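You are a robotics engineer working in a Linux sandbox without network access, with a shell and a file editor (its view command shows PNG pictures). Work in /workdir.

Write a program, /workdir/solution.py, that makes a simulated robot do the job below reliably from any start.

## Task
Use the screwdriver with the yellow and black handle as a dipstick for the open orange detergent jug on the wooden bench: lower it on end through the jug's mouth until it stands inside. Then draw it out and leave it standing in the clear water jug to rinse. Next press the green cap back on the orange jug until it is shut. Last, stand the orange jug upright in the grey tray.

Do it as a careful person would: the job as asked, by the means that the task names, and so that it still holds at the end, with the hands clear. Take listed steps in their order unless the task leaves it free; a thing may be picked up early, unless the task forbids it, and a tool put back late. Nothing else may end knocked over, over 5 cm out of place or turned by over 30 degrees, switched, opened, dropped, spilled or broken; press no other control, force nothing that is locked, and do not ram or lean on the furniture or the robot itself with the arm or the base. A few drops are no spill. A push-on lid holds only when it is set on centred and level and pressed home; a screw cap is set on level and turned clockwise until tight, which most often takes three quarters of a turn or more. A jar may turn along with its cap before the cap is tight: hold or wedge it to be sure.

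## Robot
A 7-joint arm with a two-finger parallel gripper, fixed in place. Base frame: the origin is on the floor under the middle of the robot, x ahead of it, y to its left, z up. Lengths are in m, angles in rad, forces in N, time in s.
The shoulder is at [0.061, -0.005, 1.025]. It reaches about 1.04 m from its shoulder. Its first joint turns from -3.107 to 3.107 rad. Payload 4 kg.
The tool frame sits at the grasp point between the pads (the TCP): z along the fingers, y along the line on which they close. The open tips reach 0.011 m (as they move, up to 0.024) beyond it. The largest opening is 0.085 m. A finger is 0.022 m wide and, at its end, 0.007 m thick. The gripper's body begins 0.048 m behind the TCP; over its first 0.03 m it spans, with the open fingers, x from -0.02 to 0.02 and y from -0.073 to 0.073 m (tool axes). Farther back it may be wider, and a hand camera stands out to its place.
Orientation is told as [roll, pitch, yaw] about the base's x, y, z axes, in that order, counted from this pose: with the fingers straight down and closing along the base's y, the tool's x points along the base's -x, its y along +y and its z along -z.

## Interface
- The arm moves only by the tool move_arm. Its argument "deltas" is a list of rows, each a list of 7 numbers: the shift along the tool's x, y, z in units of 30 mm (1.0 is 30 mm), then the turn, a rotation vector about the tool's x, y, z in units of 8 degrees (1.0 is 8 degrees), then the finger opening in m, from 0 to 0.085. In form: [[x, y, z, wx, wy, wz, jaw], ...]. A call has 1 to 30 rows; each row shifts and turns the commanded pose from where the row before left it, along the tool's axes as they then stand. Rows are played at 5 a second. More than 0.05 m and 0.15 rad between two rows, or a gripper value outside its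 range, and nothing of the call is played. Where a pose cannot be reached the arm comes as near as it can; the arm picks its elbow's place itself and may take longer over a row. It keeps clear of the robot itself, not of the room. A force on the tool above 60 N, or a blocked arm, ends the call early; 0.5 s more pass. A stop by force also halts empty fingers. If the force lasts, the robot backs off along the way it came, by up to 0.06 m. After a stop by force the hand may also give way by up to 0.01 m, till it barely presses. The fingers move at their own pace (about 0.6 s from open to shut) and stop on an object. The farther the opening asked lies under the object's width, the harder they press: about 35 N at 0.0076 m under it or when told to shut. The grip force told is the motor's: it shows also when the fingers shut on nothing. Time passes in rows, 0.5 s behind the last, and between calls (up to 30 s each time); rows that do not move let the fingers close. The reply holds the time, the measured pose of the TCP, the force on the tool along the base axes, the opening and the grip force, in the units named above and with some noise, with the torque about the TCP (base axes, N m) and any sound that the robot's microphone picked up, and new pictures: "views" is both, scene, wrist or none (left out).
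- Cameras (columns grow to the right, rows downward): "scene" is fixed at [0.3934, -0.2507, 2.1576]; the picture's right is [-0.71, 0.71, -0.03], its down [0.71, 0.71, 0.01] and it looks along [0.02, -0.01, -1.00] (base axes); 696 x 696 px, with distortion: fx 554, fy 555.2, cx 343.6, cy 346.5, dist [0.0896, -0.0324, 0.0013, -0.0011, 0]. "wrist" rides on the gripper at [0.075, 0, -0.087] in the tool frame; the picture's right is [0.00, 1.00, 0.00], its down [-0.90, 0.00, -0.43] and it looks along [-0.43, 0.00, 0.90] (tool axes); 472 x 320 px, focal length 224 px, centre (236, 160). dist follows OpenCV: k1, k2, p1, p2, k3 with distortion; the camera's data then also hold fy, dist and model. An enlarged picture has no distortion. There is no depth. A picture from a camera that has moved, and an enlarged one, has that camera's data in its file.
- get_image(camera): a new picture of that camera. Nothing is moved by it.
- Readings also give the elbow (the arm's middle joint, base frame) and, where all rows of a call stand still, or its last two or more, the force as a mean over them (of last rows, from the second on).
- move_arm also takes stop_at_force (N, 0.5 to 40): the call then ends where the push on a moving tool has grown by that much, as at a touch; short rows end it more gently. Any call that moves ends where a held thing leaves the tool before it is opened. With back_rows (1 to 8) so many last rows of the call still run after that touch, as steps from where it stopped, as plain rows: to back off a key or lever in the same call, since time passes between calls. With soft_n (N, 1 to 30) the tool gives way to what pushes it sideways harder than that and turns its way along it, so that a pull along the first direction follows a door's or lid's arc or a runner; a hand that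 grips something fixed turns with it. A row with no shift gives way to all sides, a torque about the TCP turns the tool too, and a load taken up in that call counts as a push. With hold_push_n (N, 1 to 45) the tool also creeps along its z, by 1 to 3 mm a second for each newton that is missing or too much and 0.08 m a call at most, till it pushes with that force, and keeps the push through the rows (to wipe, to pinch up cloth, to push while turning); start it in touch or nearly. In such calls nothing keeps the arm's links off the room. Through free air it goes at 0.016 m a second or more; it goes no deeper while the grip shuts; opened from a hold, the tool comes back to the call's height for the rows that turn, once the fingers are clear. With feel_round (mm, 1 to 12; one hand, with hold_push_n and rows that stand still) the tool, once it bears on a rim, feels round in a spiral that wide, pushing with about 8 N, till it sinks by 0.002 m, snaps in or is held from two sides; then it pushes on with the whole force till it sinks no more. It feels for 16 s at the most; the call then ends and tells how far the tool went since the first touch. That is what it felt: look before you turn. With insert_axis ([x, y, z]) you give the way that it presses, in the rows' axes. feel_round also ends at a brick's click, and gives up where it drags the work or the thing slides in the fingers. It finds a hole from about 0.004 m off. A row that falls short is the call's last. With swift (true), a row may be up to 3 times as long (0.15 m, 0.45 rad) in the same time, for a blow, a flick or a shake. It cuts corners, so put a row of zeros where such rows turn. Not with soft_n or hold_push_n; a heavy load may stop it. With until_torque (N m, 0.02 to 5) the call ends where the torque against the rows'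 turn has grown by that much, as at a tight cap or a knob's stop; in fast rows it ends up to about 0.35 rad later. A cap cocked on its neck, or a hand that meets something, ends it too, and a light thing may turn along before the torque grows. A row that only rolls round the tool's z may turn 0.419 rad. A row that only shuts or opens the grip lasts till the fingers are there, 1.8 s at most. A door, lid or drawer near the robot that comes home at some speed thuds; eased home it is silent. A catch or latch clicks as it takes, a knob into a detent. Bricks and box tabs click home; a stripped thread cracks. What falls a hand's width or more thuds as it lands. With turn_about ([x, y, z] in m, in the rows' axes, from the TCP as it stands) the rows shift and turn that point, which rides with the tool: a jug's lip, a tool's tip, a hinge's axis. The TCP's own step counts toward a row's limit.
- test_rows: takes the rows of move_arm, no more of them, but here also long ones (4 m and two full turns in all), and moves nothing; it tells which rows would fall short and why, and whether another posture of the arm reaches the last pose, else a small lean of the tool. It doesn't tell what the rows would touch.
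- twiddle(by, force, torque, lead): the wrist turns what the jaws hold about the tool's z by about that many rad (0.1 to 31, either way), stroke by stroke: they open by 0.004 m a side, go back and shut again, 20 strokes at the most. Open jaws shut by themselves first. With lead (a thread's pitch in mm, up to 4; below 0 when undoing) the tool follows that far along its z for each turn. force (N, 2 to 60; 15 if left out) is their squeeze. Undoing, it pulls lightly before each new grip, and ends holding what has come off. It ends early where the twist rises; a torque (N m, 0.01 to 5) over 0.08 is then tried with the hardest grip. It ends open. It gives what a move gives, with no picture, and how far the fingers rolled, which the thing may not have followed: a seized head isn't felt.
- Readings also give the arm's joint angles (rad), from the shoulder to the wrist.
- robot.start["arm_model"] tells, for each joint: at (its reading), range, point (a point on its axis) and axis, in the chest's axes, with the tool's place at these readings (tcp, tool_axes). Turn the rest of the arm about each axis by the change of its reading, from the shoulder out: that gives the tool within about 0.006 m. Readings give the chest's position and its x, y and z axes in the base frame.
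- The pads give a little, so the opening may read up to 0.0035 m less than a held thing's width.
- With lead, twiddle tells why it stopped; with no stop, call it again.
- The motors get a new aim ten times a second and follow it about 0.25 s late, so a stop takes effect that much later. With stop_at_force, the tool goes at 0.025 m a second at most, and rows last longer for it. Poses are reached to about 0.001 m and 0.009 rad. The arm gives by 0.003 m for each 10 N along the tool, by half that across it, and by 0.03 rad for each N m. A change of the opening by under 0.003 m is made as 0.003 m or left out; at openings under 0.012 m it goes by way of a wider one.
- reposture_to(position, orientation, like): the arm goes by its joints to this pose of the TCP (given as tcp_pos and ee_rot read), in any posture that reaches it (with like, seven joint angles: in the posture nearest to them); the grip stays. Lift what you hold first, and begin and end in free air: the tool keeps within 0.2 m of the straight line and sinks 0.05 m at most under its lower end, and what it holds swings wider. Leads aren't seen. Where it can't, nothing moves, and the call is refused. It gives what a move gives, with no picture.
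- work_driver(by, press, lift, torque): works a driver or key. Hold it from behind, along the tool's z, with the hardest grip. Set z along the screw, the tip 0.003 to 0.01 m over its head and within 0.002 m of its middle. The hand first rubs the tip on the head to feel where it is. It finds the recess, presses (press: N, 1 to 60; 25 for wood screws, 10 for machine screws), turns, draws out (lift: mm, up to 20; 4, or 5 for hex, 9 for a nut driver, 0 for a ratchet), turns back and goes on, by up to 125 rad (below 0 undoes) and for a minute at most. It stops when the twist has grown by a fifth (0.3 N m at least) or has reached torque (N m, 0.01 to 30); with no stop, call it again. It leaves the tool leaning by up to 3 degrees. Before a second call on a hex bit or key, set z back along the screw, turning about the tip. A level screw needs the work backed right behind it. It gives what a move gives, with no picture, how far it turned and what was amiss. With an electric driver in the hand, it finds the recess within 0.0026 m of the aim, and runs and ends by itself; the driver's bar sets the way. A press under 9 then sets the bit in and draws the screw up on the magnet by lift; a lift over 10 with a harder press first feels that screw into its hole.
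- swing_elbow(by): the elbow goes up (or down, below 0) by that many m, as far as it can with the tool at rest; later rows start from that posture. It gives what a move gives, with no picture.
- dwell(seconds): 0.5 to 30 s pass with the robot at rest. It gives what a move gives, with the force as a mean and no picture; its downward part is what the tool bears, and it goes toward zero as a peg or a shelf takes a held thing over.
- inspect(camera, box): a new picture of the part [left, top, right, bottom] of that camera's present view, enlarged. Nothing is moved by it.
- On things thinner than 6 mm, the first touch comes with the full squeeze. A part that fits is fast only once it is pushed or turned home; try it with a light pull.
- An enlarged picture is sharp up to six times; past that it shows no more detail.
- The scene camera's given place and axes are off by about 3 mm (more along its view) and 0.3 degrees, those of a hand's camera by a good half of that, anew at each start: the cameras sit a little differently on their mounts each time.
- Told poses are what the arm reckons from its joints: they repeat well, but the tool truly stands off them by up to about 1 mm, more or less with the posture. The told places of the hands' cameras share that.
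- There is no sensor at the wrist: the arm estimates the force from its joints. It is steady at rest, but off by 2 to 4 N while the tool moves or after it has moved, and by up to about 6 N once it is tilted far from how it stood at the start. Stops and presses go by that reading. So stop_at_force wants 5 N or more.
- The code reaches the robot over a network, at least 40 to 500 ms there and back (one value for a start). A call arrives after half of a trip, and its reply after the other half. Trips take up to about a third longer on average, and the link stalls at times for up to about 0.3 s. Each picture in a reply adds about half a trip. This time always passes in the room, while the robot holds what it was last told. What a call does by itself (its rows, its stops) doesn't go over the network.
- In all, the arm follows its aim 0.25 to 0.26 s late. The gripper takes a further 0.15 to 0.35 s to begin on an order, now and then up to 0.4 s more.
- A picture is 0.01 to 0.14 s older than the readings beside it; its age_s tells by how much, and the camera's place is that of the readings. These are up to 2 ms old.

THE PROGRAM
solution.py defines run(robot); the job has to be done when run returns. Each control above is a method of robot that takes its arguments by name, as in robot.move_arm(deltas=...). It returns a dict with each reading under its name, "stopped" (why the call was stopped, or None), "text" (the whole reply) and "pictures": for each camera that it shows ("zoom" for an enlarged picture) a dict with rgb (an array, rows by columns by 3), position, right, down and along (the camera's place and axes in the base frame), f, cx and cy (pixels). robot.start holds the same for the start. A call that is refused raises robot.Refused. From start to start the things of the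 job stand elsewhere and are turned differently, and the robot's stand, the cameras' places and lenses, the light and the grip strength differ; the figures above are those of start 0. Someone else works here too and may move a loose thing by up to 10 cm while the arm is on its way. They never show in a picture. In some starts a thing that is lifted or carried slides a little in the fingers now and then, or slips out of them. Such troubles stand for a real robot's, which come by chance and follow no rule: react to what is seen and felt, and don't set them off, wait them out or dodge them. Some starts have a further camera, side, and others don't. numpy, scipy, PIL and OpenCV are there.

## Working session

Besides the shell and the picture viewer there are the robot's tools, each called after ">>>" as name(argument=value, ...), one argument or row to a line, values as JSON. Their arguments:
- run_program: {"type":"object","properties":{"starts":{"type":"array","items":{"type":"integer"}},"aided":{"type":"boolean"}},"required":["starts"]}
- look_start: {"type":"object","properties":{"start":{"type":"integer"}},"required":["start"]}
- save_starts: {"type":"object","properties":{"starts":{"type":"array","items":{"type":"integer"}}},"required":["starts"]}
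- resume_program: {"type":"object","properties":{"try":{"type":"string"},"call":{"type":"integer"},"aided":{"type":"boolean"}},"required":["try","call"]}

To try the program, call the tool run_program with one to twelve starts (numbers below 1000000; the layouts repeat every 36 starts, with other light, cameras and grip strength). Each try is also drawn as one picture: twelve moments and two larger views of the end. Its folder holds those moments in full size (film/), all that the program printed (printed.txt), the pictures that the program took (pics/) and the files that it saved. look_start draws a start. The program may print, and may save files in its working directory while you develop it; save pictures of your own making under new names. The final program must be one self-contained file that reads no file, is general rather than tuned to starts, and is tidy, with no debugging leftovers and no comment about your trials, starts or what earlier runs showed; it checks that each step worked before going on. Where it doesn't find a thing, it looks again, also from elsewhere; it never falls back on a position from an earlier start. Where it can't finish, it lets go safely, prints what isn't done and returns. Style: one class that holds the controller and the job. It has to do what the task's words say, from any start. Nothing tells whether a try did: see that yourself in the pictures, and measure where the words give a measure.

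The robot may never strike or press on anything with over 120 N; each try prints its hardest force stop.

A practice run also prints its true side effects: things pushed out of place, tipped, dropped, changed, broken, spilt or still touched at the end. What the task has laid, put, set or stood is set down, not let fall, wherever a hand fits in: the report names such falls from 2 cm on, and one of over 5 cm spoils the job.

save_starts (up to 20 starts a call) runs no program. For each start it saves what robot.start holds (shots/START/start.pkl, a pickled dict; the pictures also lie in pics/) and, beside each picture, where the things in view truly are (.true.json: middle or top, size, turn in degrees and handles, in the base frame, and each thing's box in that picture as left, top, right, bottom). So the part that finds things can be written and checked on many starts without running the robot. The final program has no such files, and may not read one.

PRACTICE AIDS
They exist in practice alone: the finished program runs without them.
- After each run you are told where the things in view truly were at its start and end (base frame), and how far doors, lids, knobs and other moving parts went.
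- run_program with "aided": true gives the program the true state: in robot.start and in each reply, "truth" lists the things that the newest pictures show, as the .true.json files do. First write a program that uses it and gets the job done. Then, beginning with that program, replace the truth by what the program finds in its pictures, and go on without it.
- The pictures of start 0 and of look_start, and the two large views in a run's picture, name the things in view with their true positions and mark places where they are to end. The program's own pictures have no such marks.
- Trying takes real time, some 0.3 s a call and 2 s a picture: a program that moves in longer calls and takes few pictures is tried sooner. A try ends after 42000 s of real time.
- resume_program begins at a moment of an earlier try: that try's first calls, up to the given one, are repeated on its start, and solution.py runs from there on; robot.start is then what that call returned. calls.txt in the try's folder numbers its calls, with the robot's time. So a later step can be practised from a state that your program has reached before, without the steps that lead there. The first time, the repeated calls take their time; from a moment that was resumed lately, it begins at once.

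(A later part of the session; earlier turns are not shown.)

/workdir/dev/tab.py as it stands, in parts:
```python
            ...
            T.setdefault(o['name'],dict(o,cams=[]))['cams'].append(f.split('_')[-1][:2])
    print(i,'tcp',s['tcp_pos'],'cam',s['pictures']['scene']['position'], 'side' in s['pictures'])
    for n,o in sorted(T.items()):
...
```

View /workdir/viz/m0.jpg

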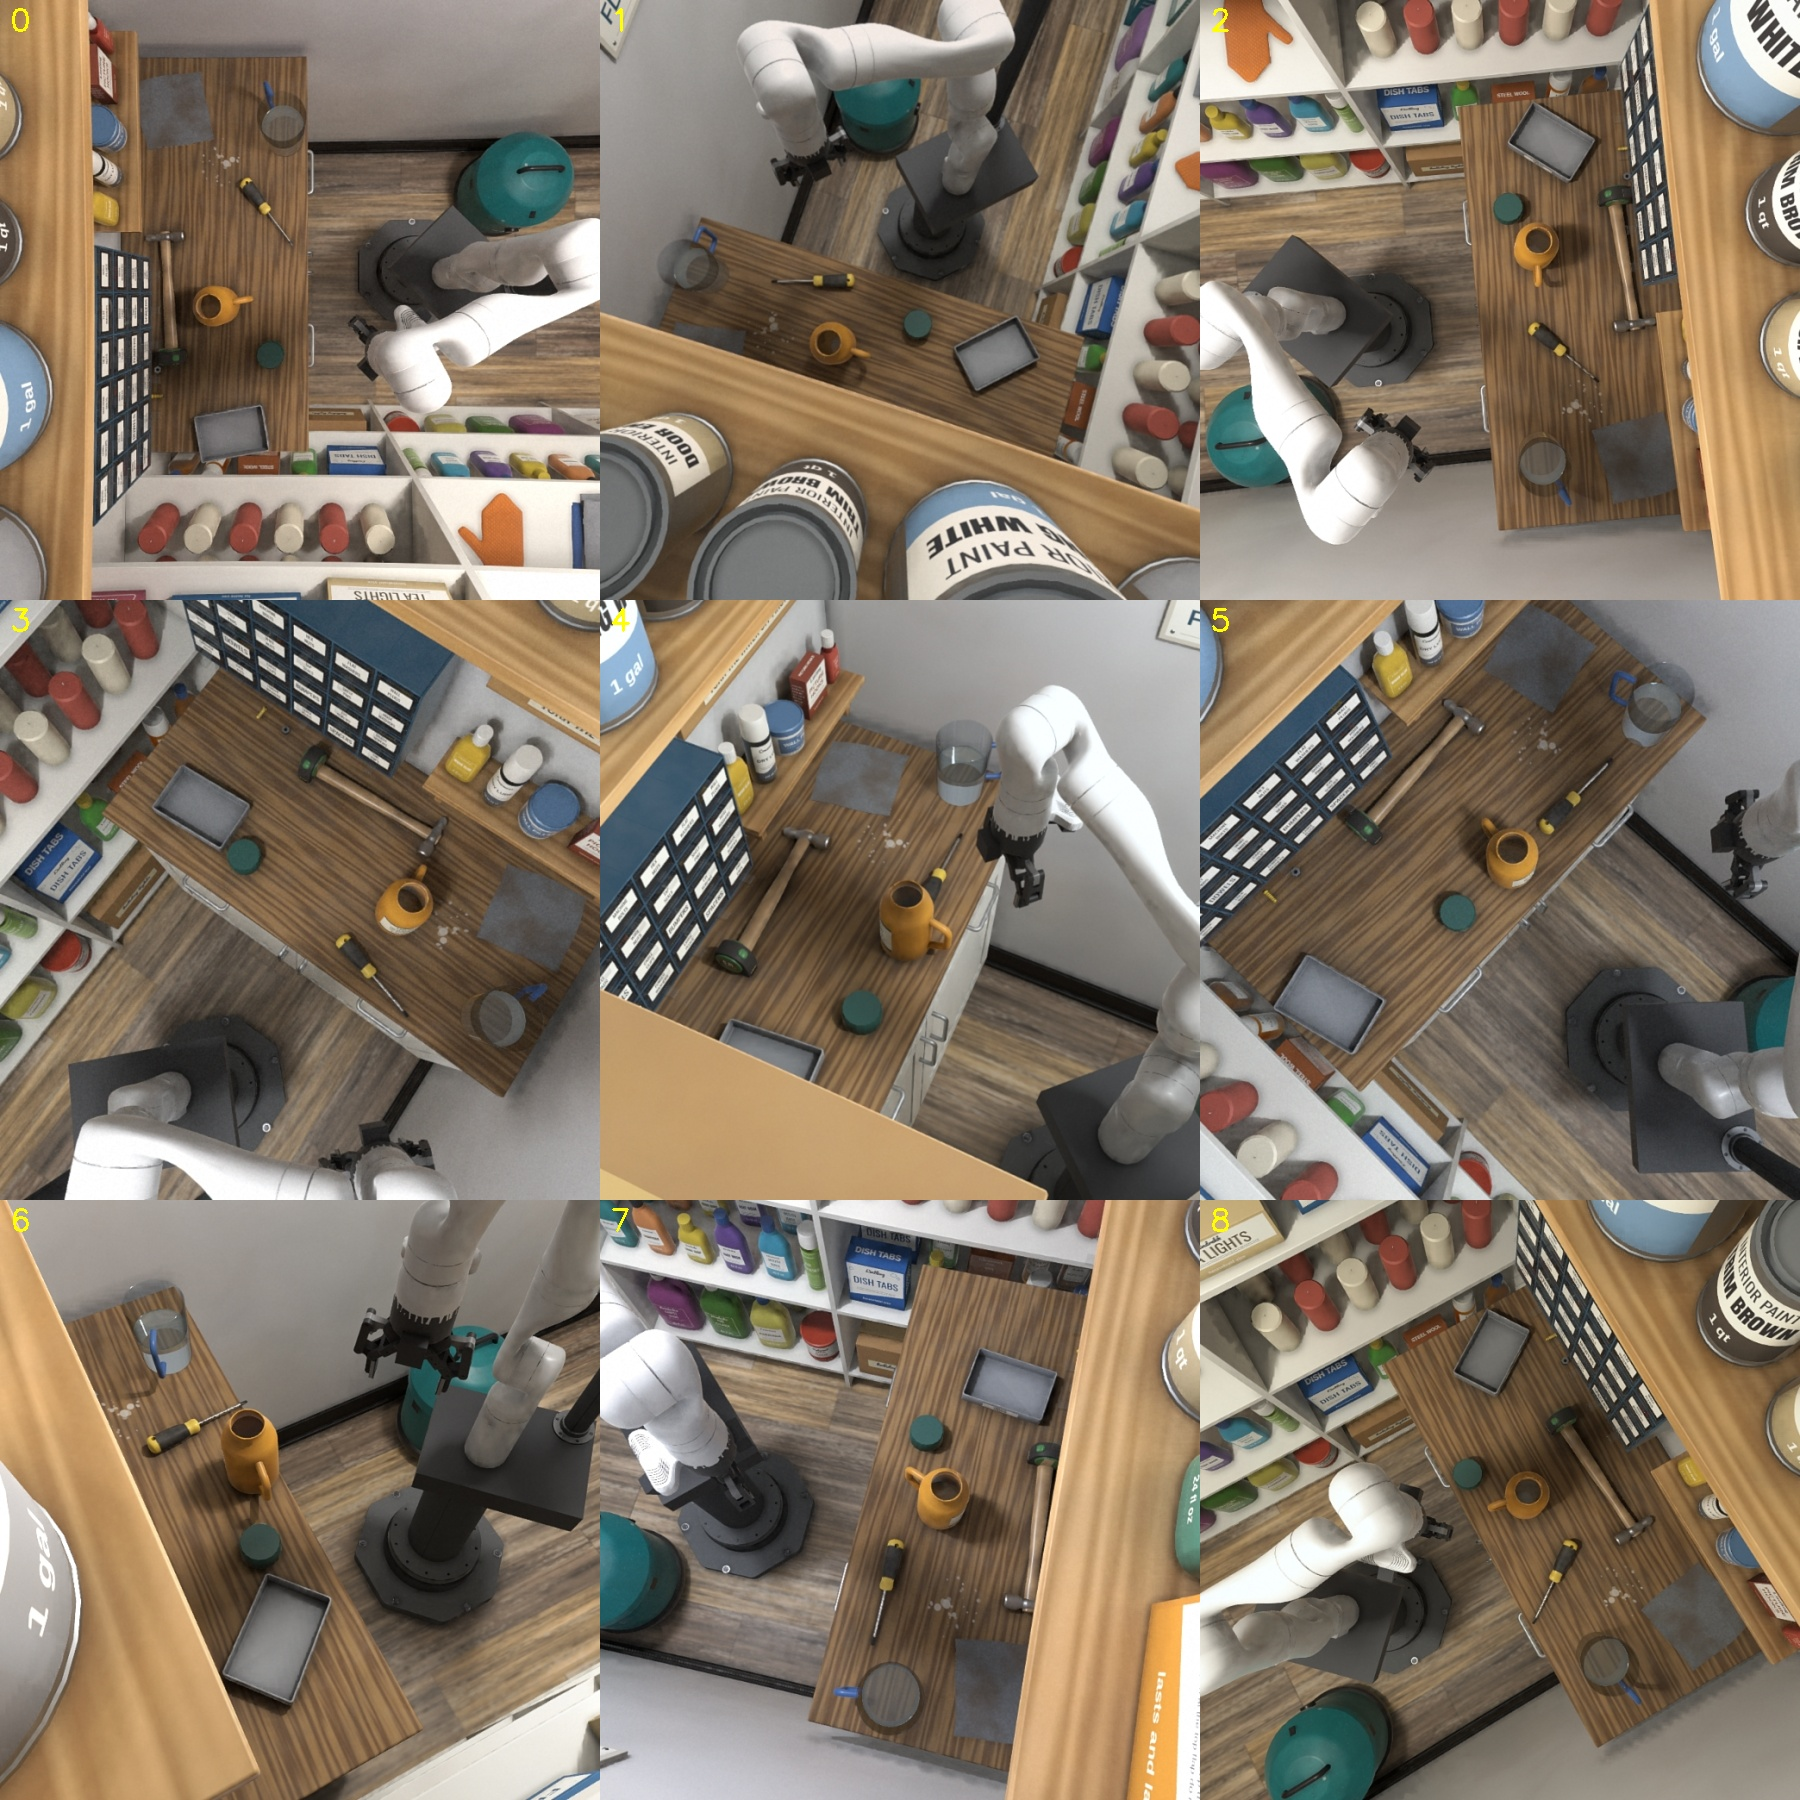

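View /workdir/viz/m1.jpg

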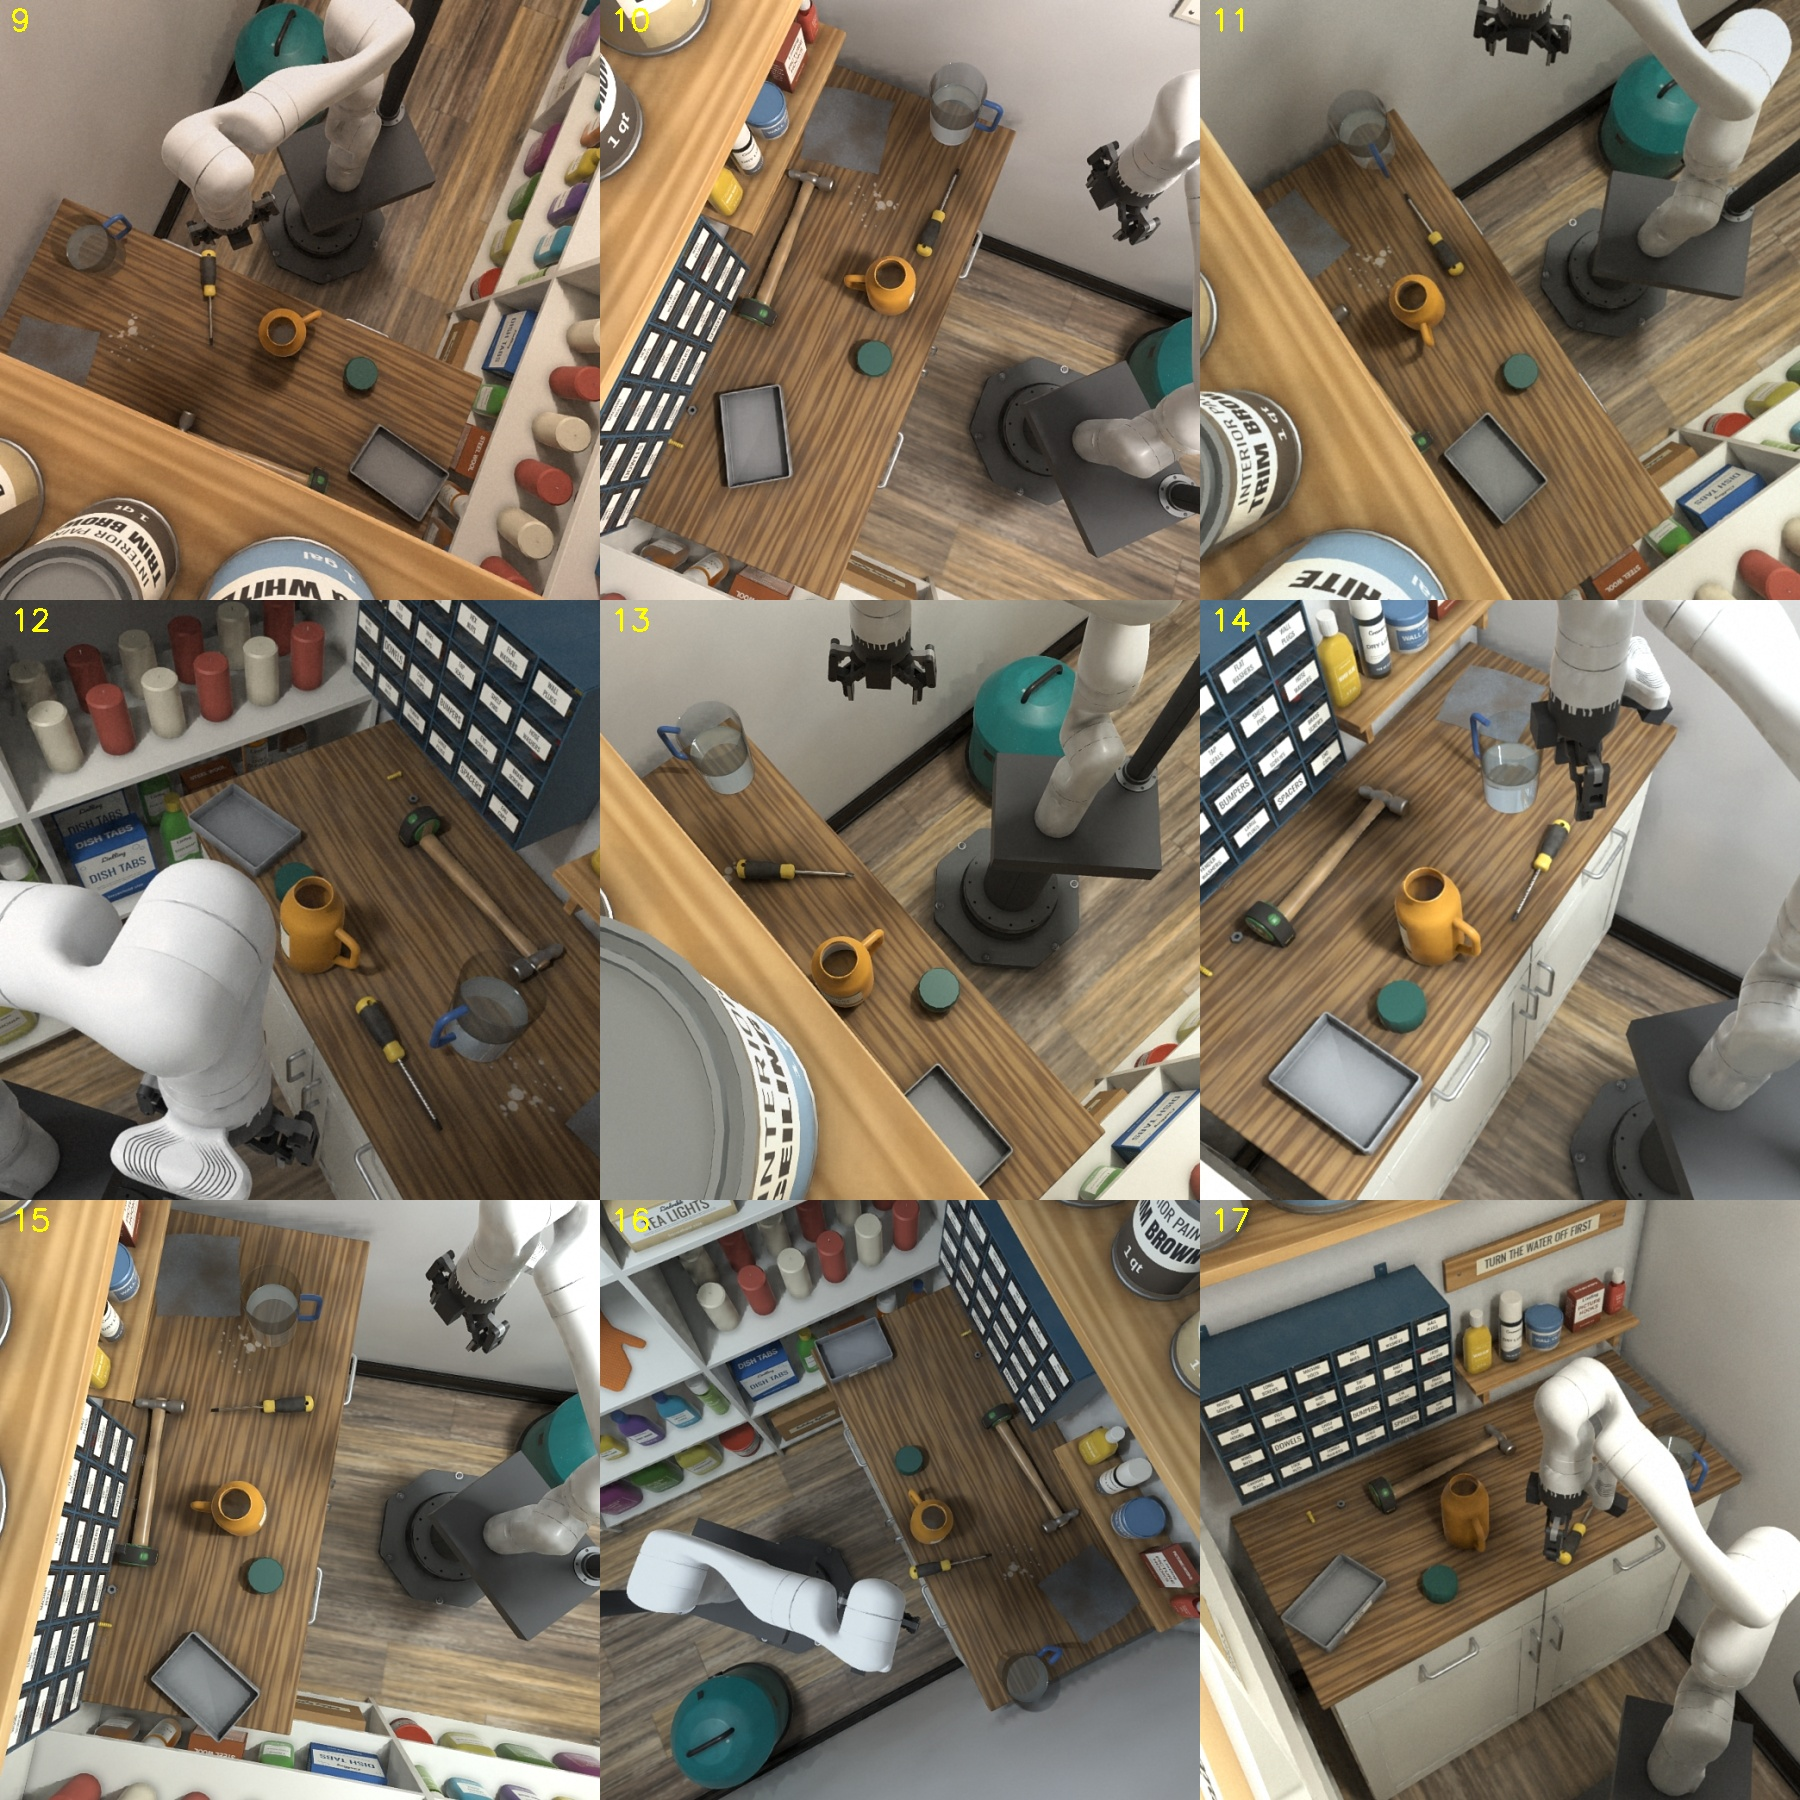

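View /workdir/viz/m2.jpg

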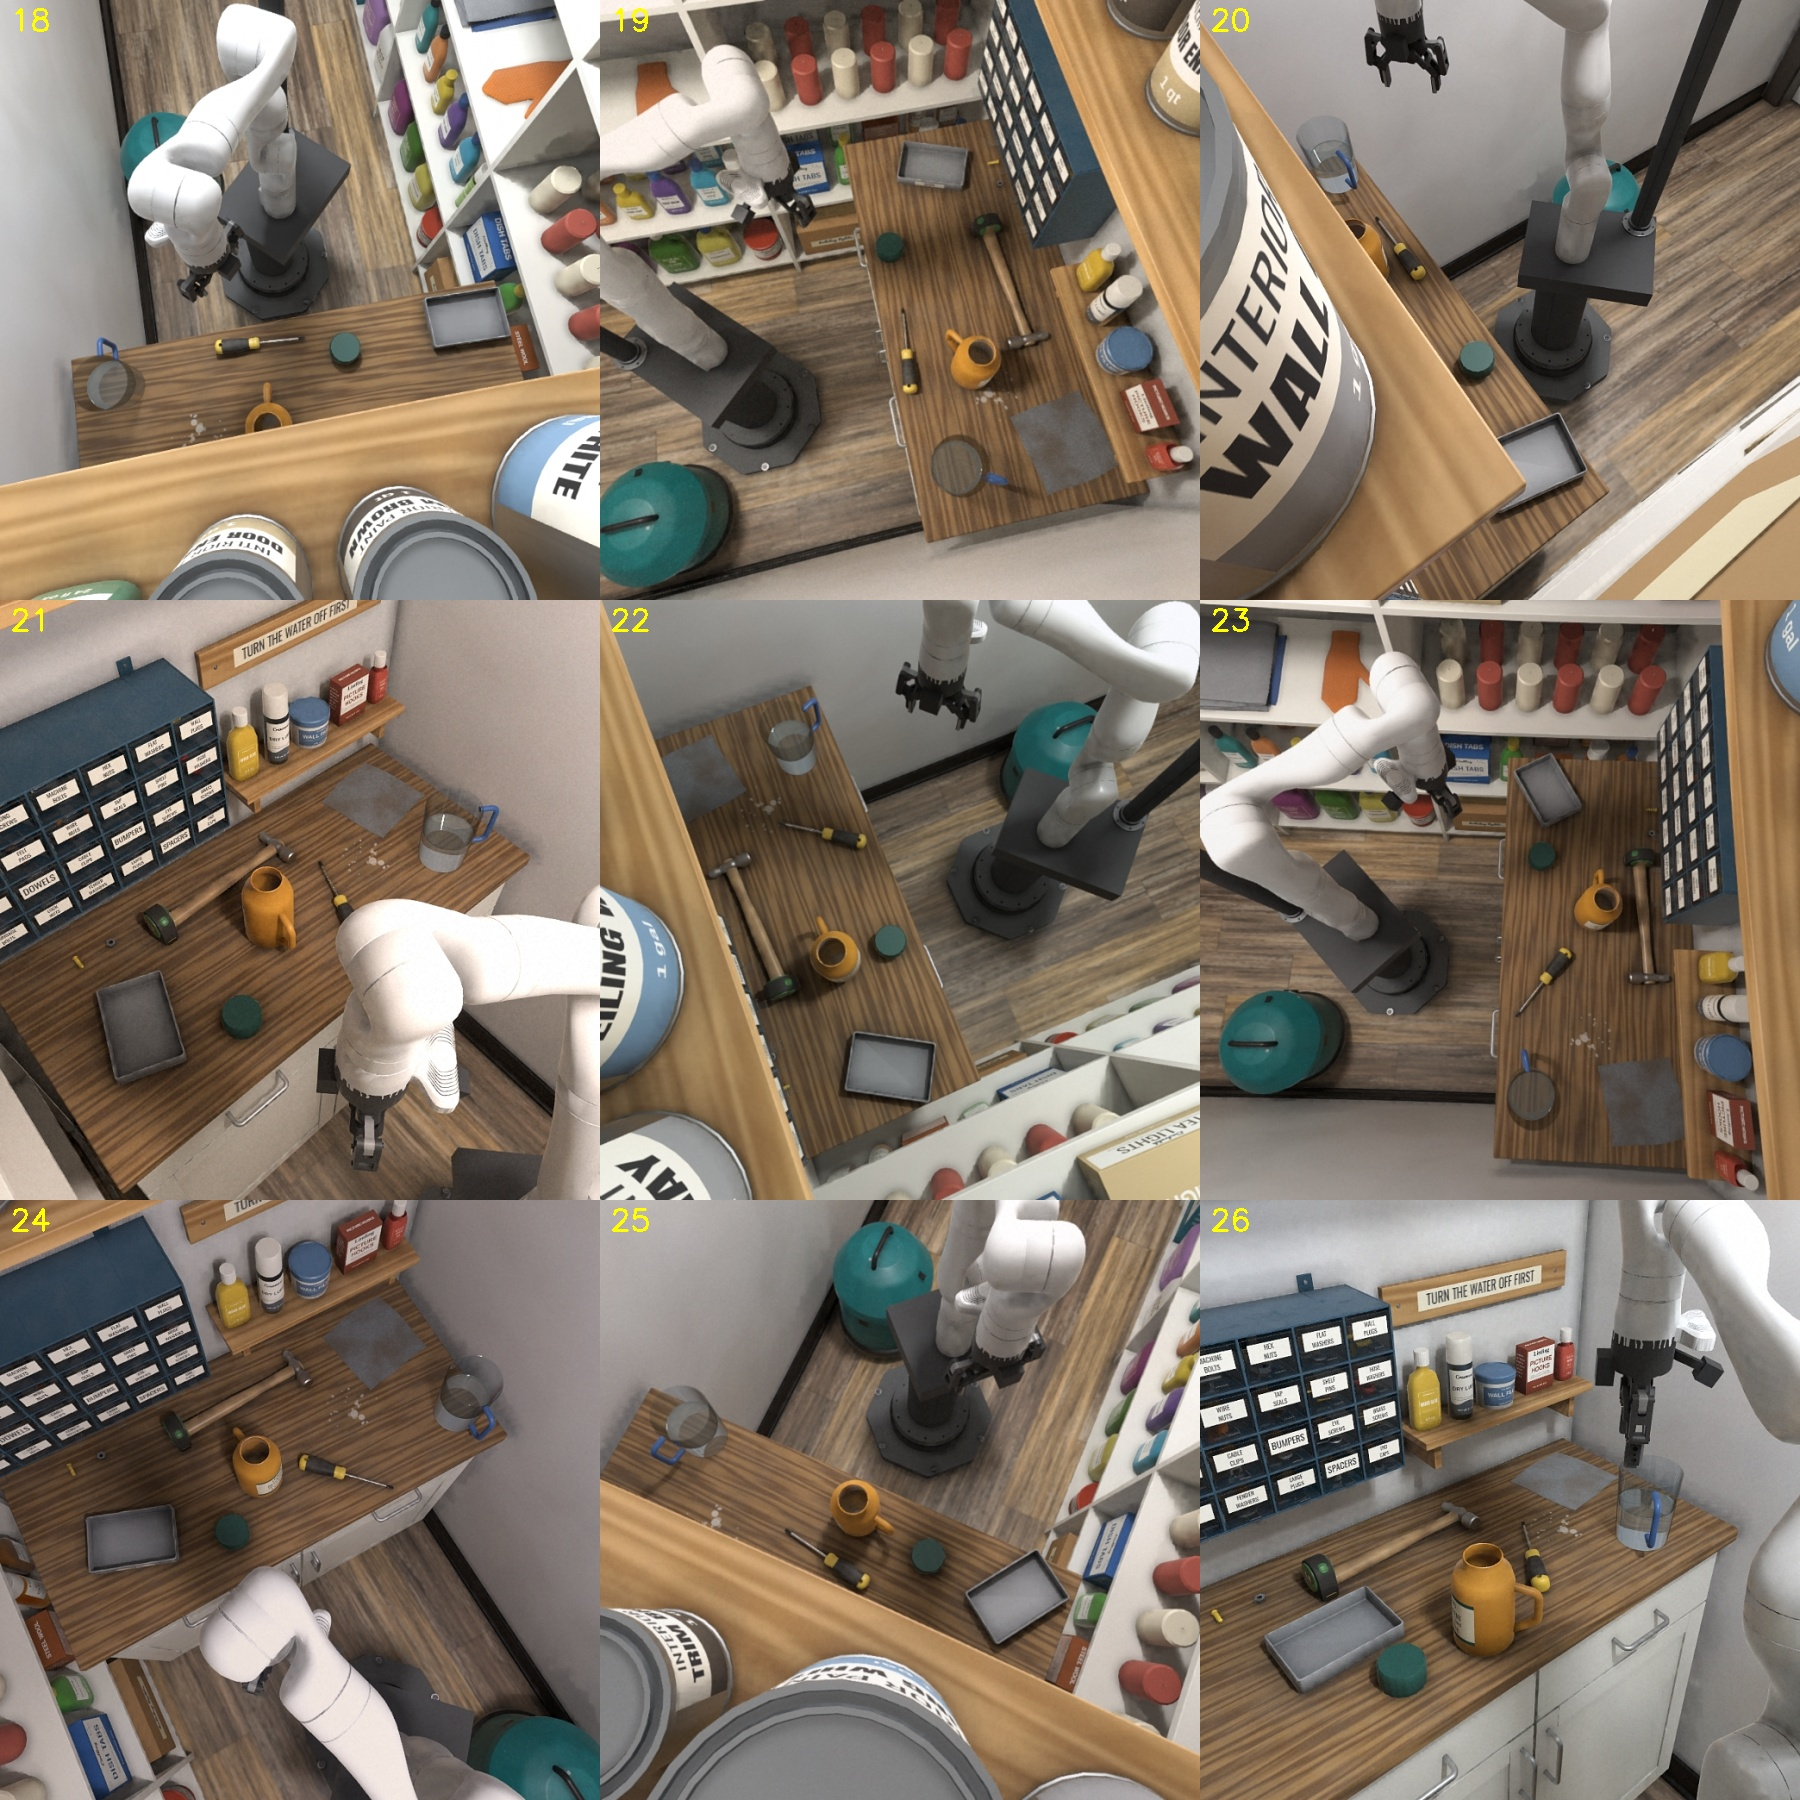

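View /workdir/viz/m3.jpg

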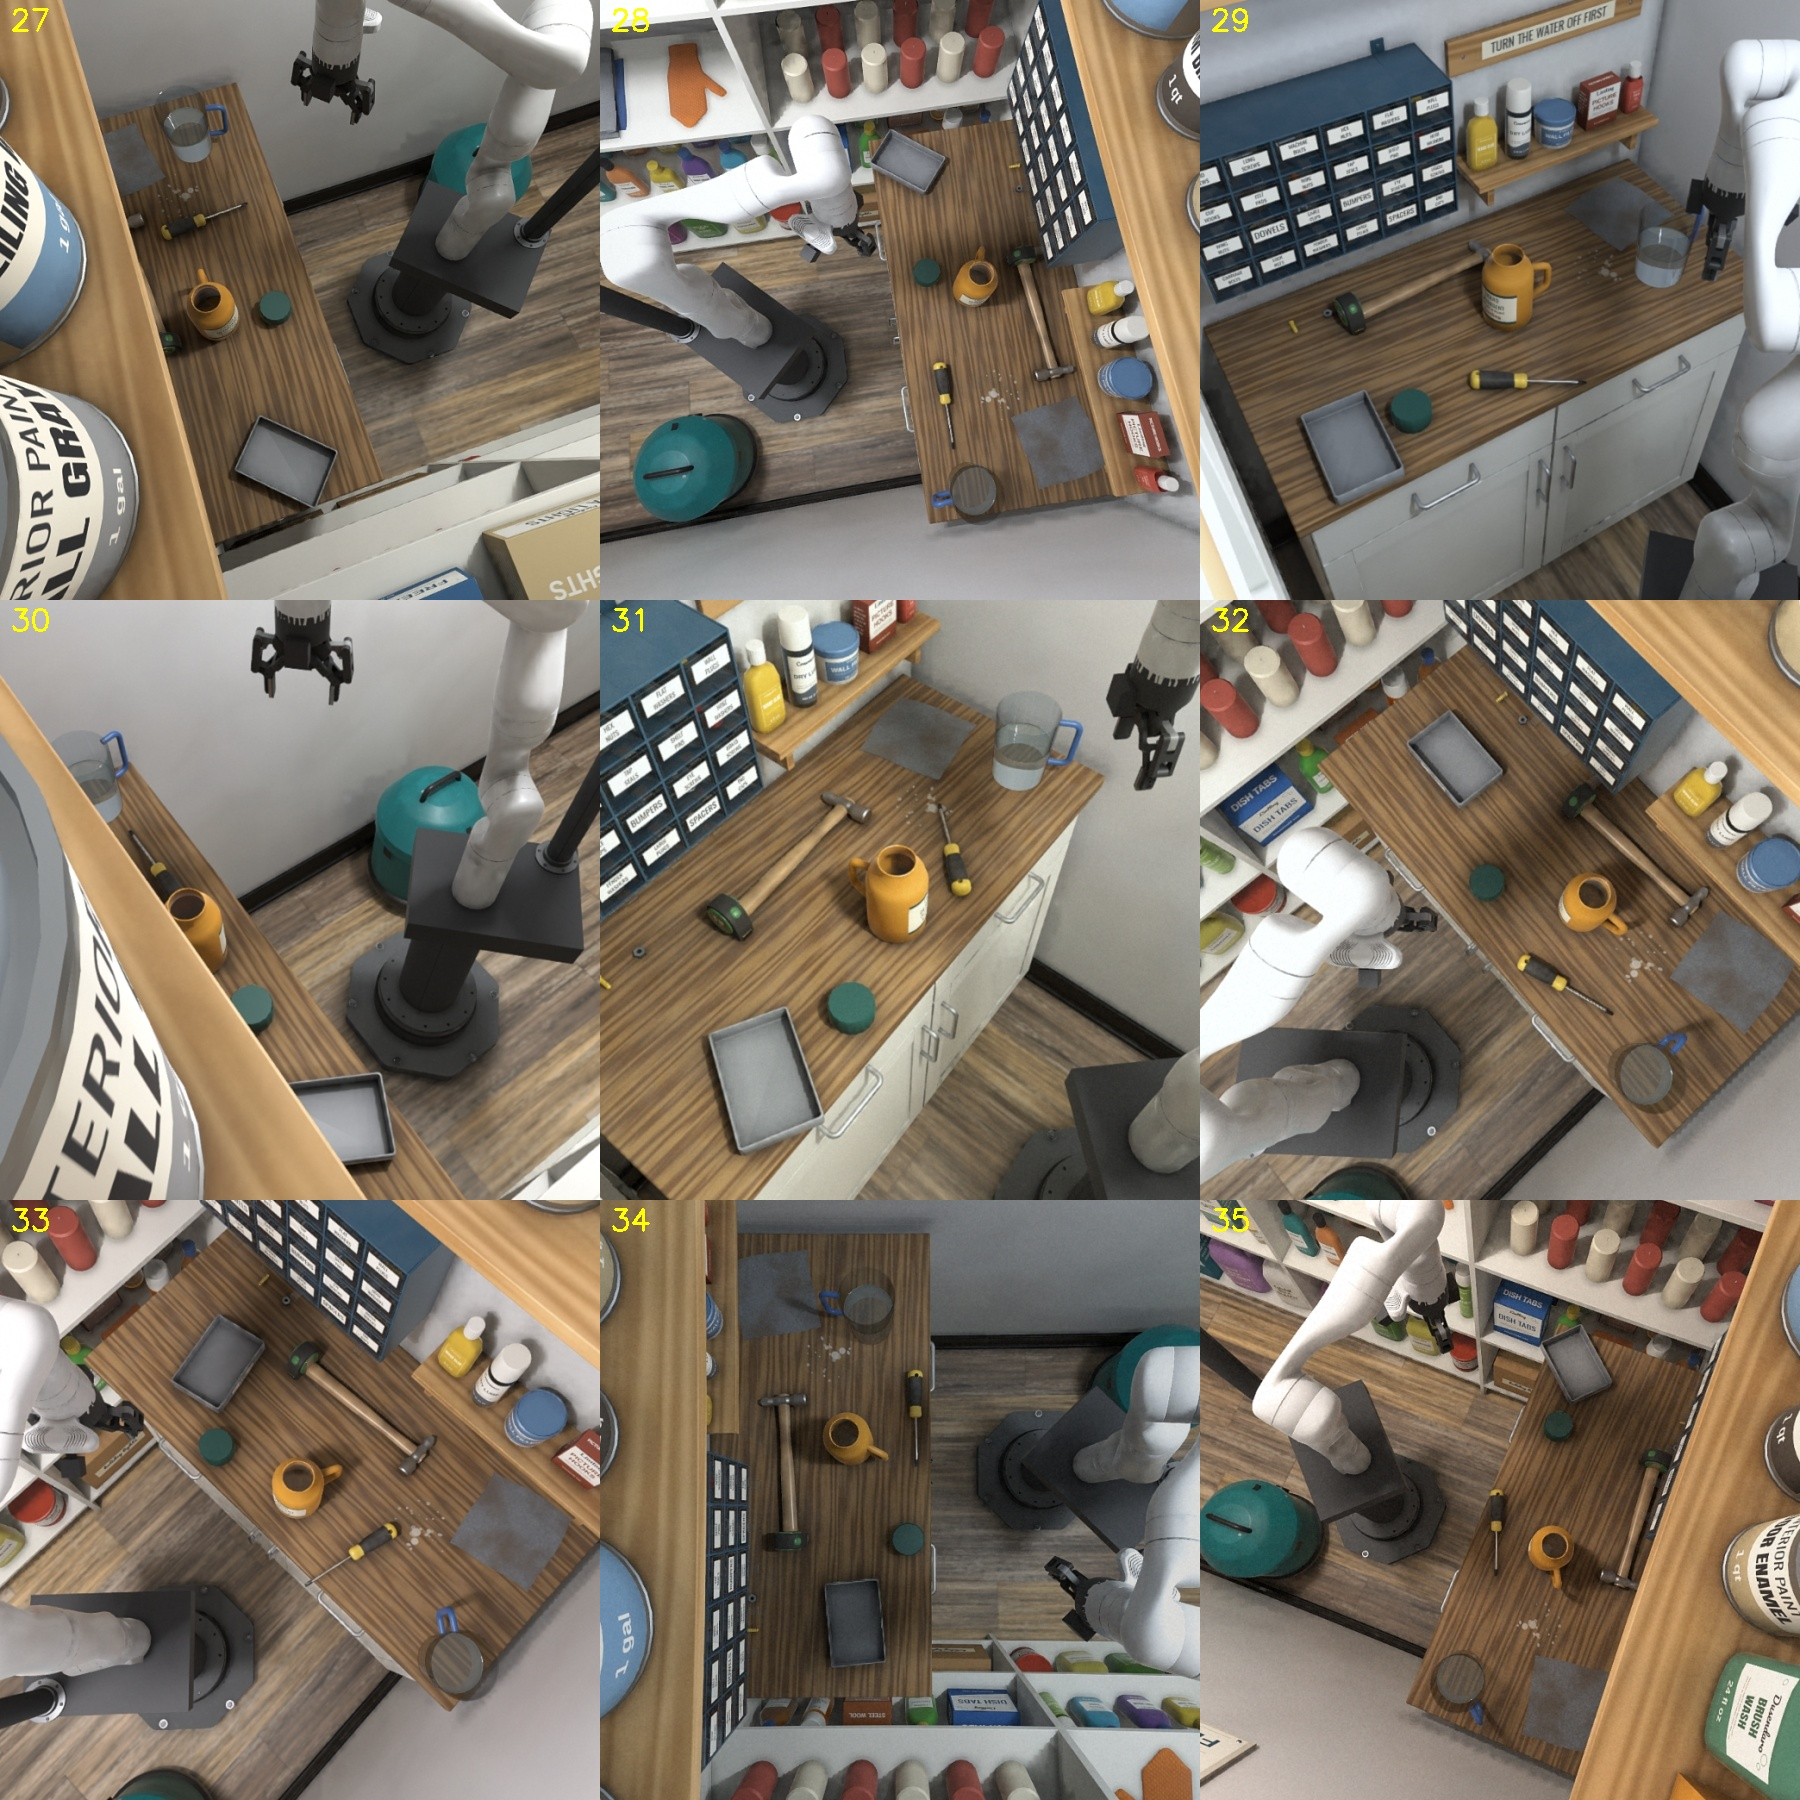

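```bash
cd /workdir; cat > dev/cam.py <<'E'
import numpy as np, cv2, pickle, json, glob
S=np.sqrt(.5)
def uv2xy(u,v): return S*(u+v), S*(u-v)
def xy2uv(x,y): return S*(x+y), S*(x-y)
def proj(p,P):
    P=np.asarray(P,float); d=P-np.asarray(p['position'])
    z=d@np.asarray(p['along']); x=d@np.asarray(p['right'])/z; y=d@np.asarray(p['down'])/z
    if p.get('dist') is not None:
        k1,k2,p1,p2,k3=p['dist']; r2=x*x+y*y; f=1+k1*r2+k2*r2**2+k3*r2**3
        x,y=x*f+2*p1*x*y+p2*(r2+2*x*x), y*f+p1*(r2+2*y*y)+2*p2*x*y
    return np.stack([p['f']*x+p['cx'],p.get('fy',p['f'])*y+p['cy']],-1)
def ray(p,px):
    px=np.asarray(px,float); x=(px[...,0]-p['cx'])/p['f']; y=(px[...,1]-p['cy'])/p.get('fy',p['f'])
    if p.get('dist') is not None:
        k1,k2,p1,p2,k3=p['dist']; x0,y0=x,y
        for _ in range(8):
            r2=x*x+y*y; f=1+k1*r2+k2*r2**2+k3*r2**3
            x,y=(x0-2*p1*x*y-p2*(r2+2*x*x))/f,(y0-p1*(r2+2*y*y)-2*p2*x*y)/f
    return x[...,None]*np.asarray(p['right'])+y[...,None]*np.asarray(p['down'])+np.asarray(p['along'])
def onz(p,px,z):
    r=ray(p,px); o=np.asarray(p['position']); return o+r*((z-o[2])/r[...,2])[...,None]
def rect(p,z=.88,res=.002,U=(-.7,.7),V=(.35,1.0)):
    u,v=np.meshgrid(np.arange(U[1],U[0],-res),np.arange(V[1],V[0],-res))
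    x,y=uv2xy(u,v); q=proj(p,np.stack([x,y,0*x+z],-1)).astype(np.float32)
    return cv2.remap(p['rgb'],q[...,0],q[...,1],cv2.INTER_LINEAR)
def start(i): return pickle.load(open(f'/workdir/shots/{i}/start.pkl','rb'))
def truth(i):
    T={}
    for f in sorted(glob.glob(f'/workdir/shots/{i}/pics/*.true.json')):
        for o in json.load(open(f))['things']: T.setdefault(o['name'],o)
    return T
def load(png):
    p=json.load(open(png[:-4]+'.json')); p['rgb']=cv2.imread(png)[...,::-1].copy()
    for k in ('position','right','down','along'): p[k]=np.array(p[k])
    return p
E
cat > dev/r1.py <<'E'
from cam import *
ims=[]
for i in [0,2,3,5,8,16,19,23,28,33,34,35]:
    im=rect(start(i)['pictures']['scene'],res=.0025)[...,::-1].copy()
    for u in np.arange(-.6,.61,.2):
        x=int((.7-u)/.0025); cv2.line(im,(x,0),(x,999),(0,255,255),1); cv2.putText(im,'%.1f'%u,(x,255),0,.35,(0,255,255))
    for v in np.arange(.4,1,.1):
        y=int((1-v)/.0025); cv2.line(im,(0,y),(999,y),(0,255,255),1); cv2.putText(im,'%.1f'%v,(0,y),0,.35,(0,255,255))
    cv2.putText(im,str(i),(30,20),0,.7,(0,0,255),2)
    ims.append(im)
cv2.imwrite('../viz/r.jpg',np.vstack([np.hstack(ims[r*3:r*3+3]) for r in range(4)]))
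import collections
D=collections.defaultdict(list)
for i in range(36):
    for n,o in truth(i).items():
        if 'centre' in o: D[n].append(xy2uv(*o['centre'][:2]))
for n,a in D.items():
    a=np.array(a); print(n,len(a),a.min(0).round(3),a.max(0).round(3))
E
cd dev; python3 r1.py
```

```text
flat screwdriver 36 [-0.292  0.448] [0.097 0.688]
detergent jug 36 [-0.161  0.472] [0.15  0.708]
water jug 36 [-0.501  0.466] [-0.142  0.702]
odds and ends tray 36 [0.241 0.481] [0.466 0.753]
detergent jug cap 17 [0.08  0.459] [0.291 0.6  ]
hose washer 2 [0.06  0.786] [0.06  0.786]
wall plug 2 [0.057 0.786] [0.057 0.786]
brass screw 1 [0.058 0.786] [0.058 0.786]
flat washer 1 [0.134 0.786] [0.134 0.786]
eye screw 1 [0.139 0.786] [0.139 0.786]
hose washers drawer 1 [0.059 0.812] [0.059 0.812]
end cap 1 [0.056 0.786] [0.056 0.786]
wall plugs drawer 1 [0.059 0.812] [0.059 0.812]
brass screws drawer 1 [0.059 0.812] [0.059 0.812]
tea lights box 2 [0.648 0.322] [0.648 0.373]
```

View /workdir/viz/r.jpg

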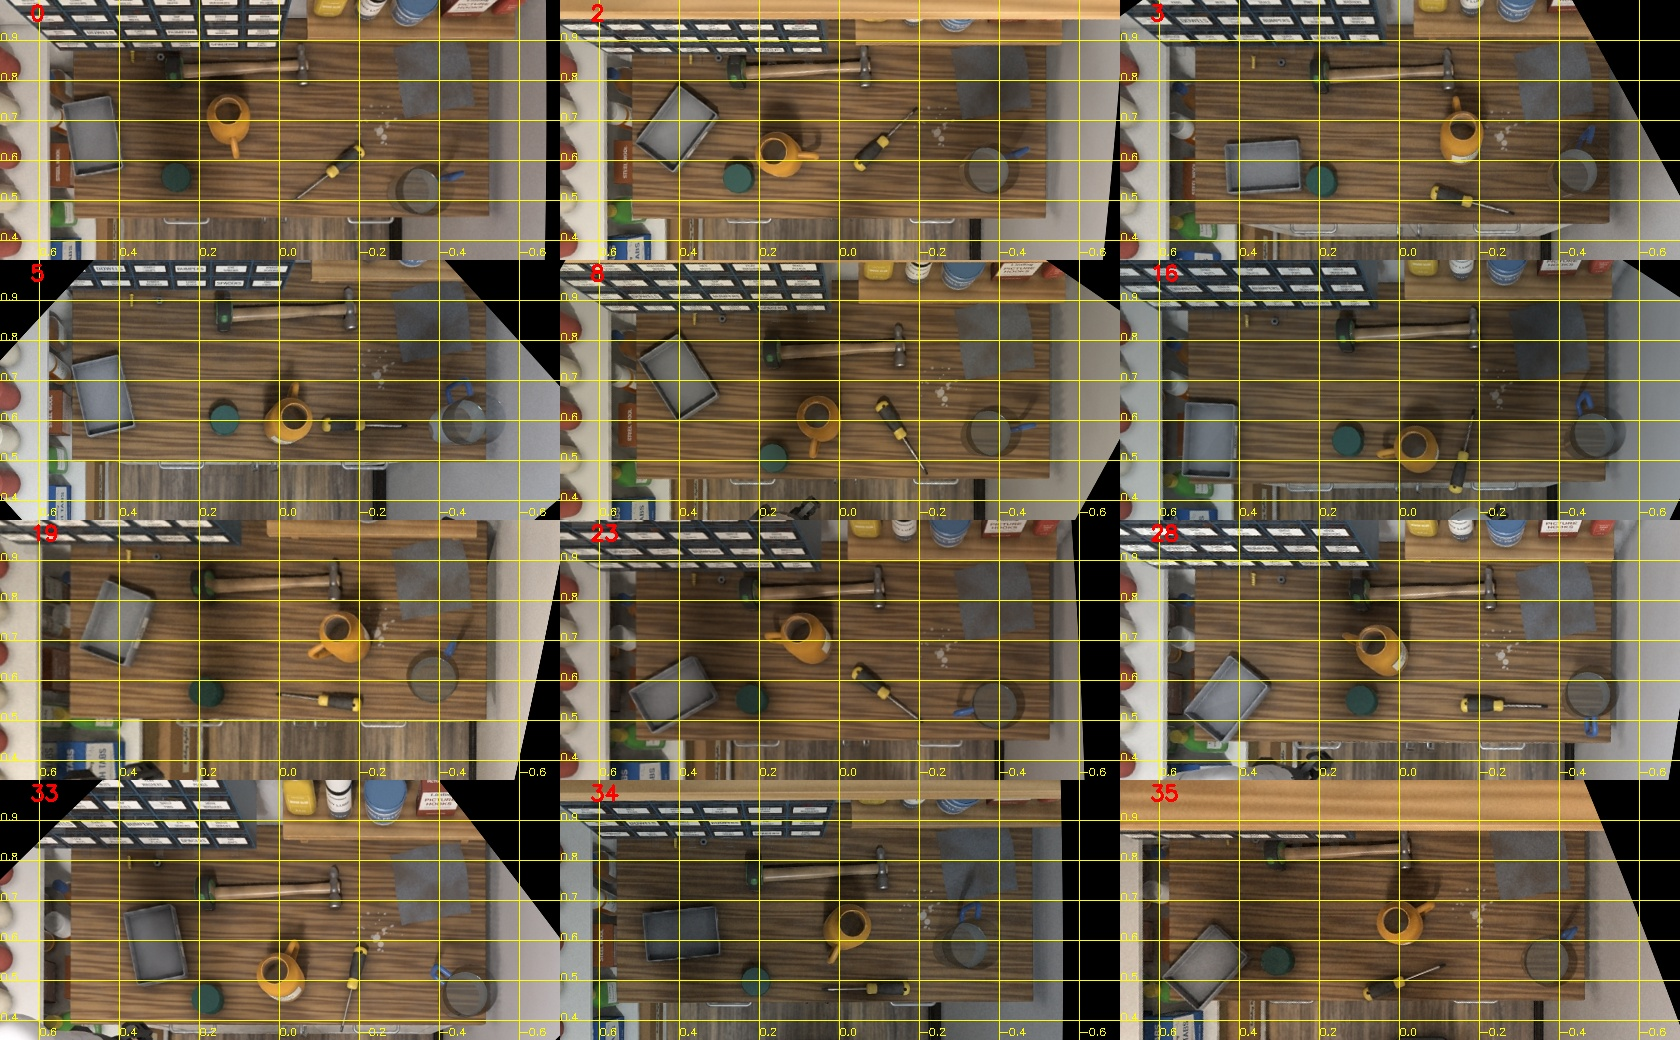

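```bash
cd /workdir/dev; cat > r2.py <<'E'
from cam import *
res=.002
def hp(im):
    g=cv2.cvtColor(im,cv2.COLOR_RGB2GRAY).astype(np.float32); g=np.log(g+10)
    return np.clip(cv2.GaussianBlur(g,(0,0),1)-cv2.GaussianBlur(g,(0,0),6),-.15,.15)
ref=hp(rect(start(0)['pictures']['scene']))
def idx(u,v): return int(round((.7-u)/res)),int(round((1-v)/res))
x0,y0=idx(.55,.85); x1,y1=idx(-.53,.45)
off={}
R={}
for i in range(36):
    best=None
    for c in ('scene','side'):
        p=start(i)['pictures'].get(c)
        if p is None: continue
        im=rect(p)
        m=cv2.matchTemplate(hp(im),ref[y0:y1,x0:x1],cv2.TM_CCOEFF_NORMED)
        _,s,_,l=cv2.minMaxLoc(m)
        if best is None or s>best[0]: best=(s,-(l[0]-x0)*res,-(l[1]-y0)*res,c)
    print(i,np.round(best[:3],3),best[3],end=' | '); off[i]=best[1:3]
json.dump(off,open('off.json','w'))
a=np.array(list(off.values())); print(a.min(0),a.max(0))
ims=[]
for i in range(36):
    du,dv=off[i]
    ims.append(rect(start(i)['pictures']['scene'],res=.001,U=(-.7+du,.7+du+1e-9),V=(.35+dv,1+dv+1e-9))[:650,:1400])
im=np.median(ims,0).astype(np.uint8)[...,::-1].copy()
for u in np.arange(-.6,.61,.1):
    x=int((.7-u)/.001); cv2.line(im,(x,0),(x,999),(0,255,255),1); cv2.putText(im,'%.1f'%u,(x,640),0,.45,(0,255,255))
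for v in np.arange(.4,1,.1):
    y=int((1-v)/.001); cv2.line(im,(0,y),(1999,y),(0,255,255),1); cv2.putText(im,'%.1f'%v,(0,y),0,.45,(0,255,255))
cv2.imwrite('../viz/r.jpg',im)
E
python3 r2.py
```

```text
0 [1. 0. 0.] scene | 1 [ 0.258 -0.046 -0.058] scene | 2 [ 0.494 -0.002 -0.004] scene | 3 [ 0.455 -0.002 -0.014] scene | 4 [ 0.34  -0.048 -0.008] side | 5 [0.355 0.006 0.04 ] scene | 6 [ 0.386 -0.052  0.042] side | 7 [ 0.402 -0.002  0.038] side | 8 [ 0.368 -0.002 -0.004] scene | 9 [ 0.455  0.    -0.062] scene | 10 [ 0.398 -0.004 -0.004] scene | 11 [ 0.267  0.002 -0.06 ] scene | 12 [0.291 0.002 0.046] scene | 13 [ 0.296  0.008 -0.01 ] side | 14 [ 0.334 -0.004 -0.06 ] scene | 15 [ 0.472  0.006 -0.01 ] scene | 16 [ 0.425  0.01  -0.012] scene | 17 [ 0.34   0.044 -0.014] scene | 18 [ 0.214  0.008 -0.062] scene | 19 [0.298 0.004 0.046] scene | 20 [ 0.315  0.042 -0.054] side | 21 [0.299 0.006 0.044] side | 22 [0.419 0.004 0.05 ] scene | 23 [ 0.448 -0.026 -0.008] scene | 24 [0.402 0.    0.04 ] scene | 25 [0.395 0.004 0.048] side | 26 [ 0.406  0.002 -0.058] side | 27 [ 0.4    0.    -0.014] side | 28 [ 0.332 -0.004 -0.01 ] scene | 29 [ 0.346  0.048 -0.01 ] side | 30 [ 0.146 -0.04   0.044] side | 31 [ 0.362  0.046 -0.008] side | 32 [ 0.332  0.054 -0.008] scene | 33 [ 0.312  0.004 -0.066] scene | 34 [ 0.386  0.042 -0.012] scene | 35 [ 0.468  0.054 -0.008] scene | [-0.052 -0.066] [0.054 0.05 ]
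```

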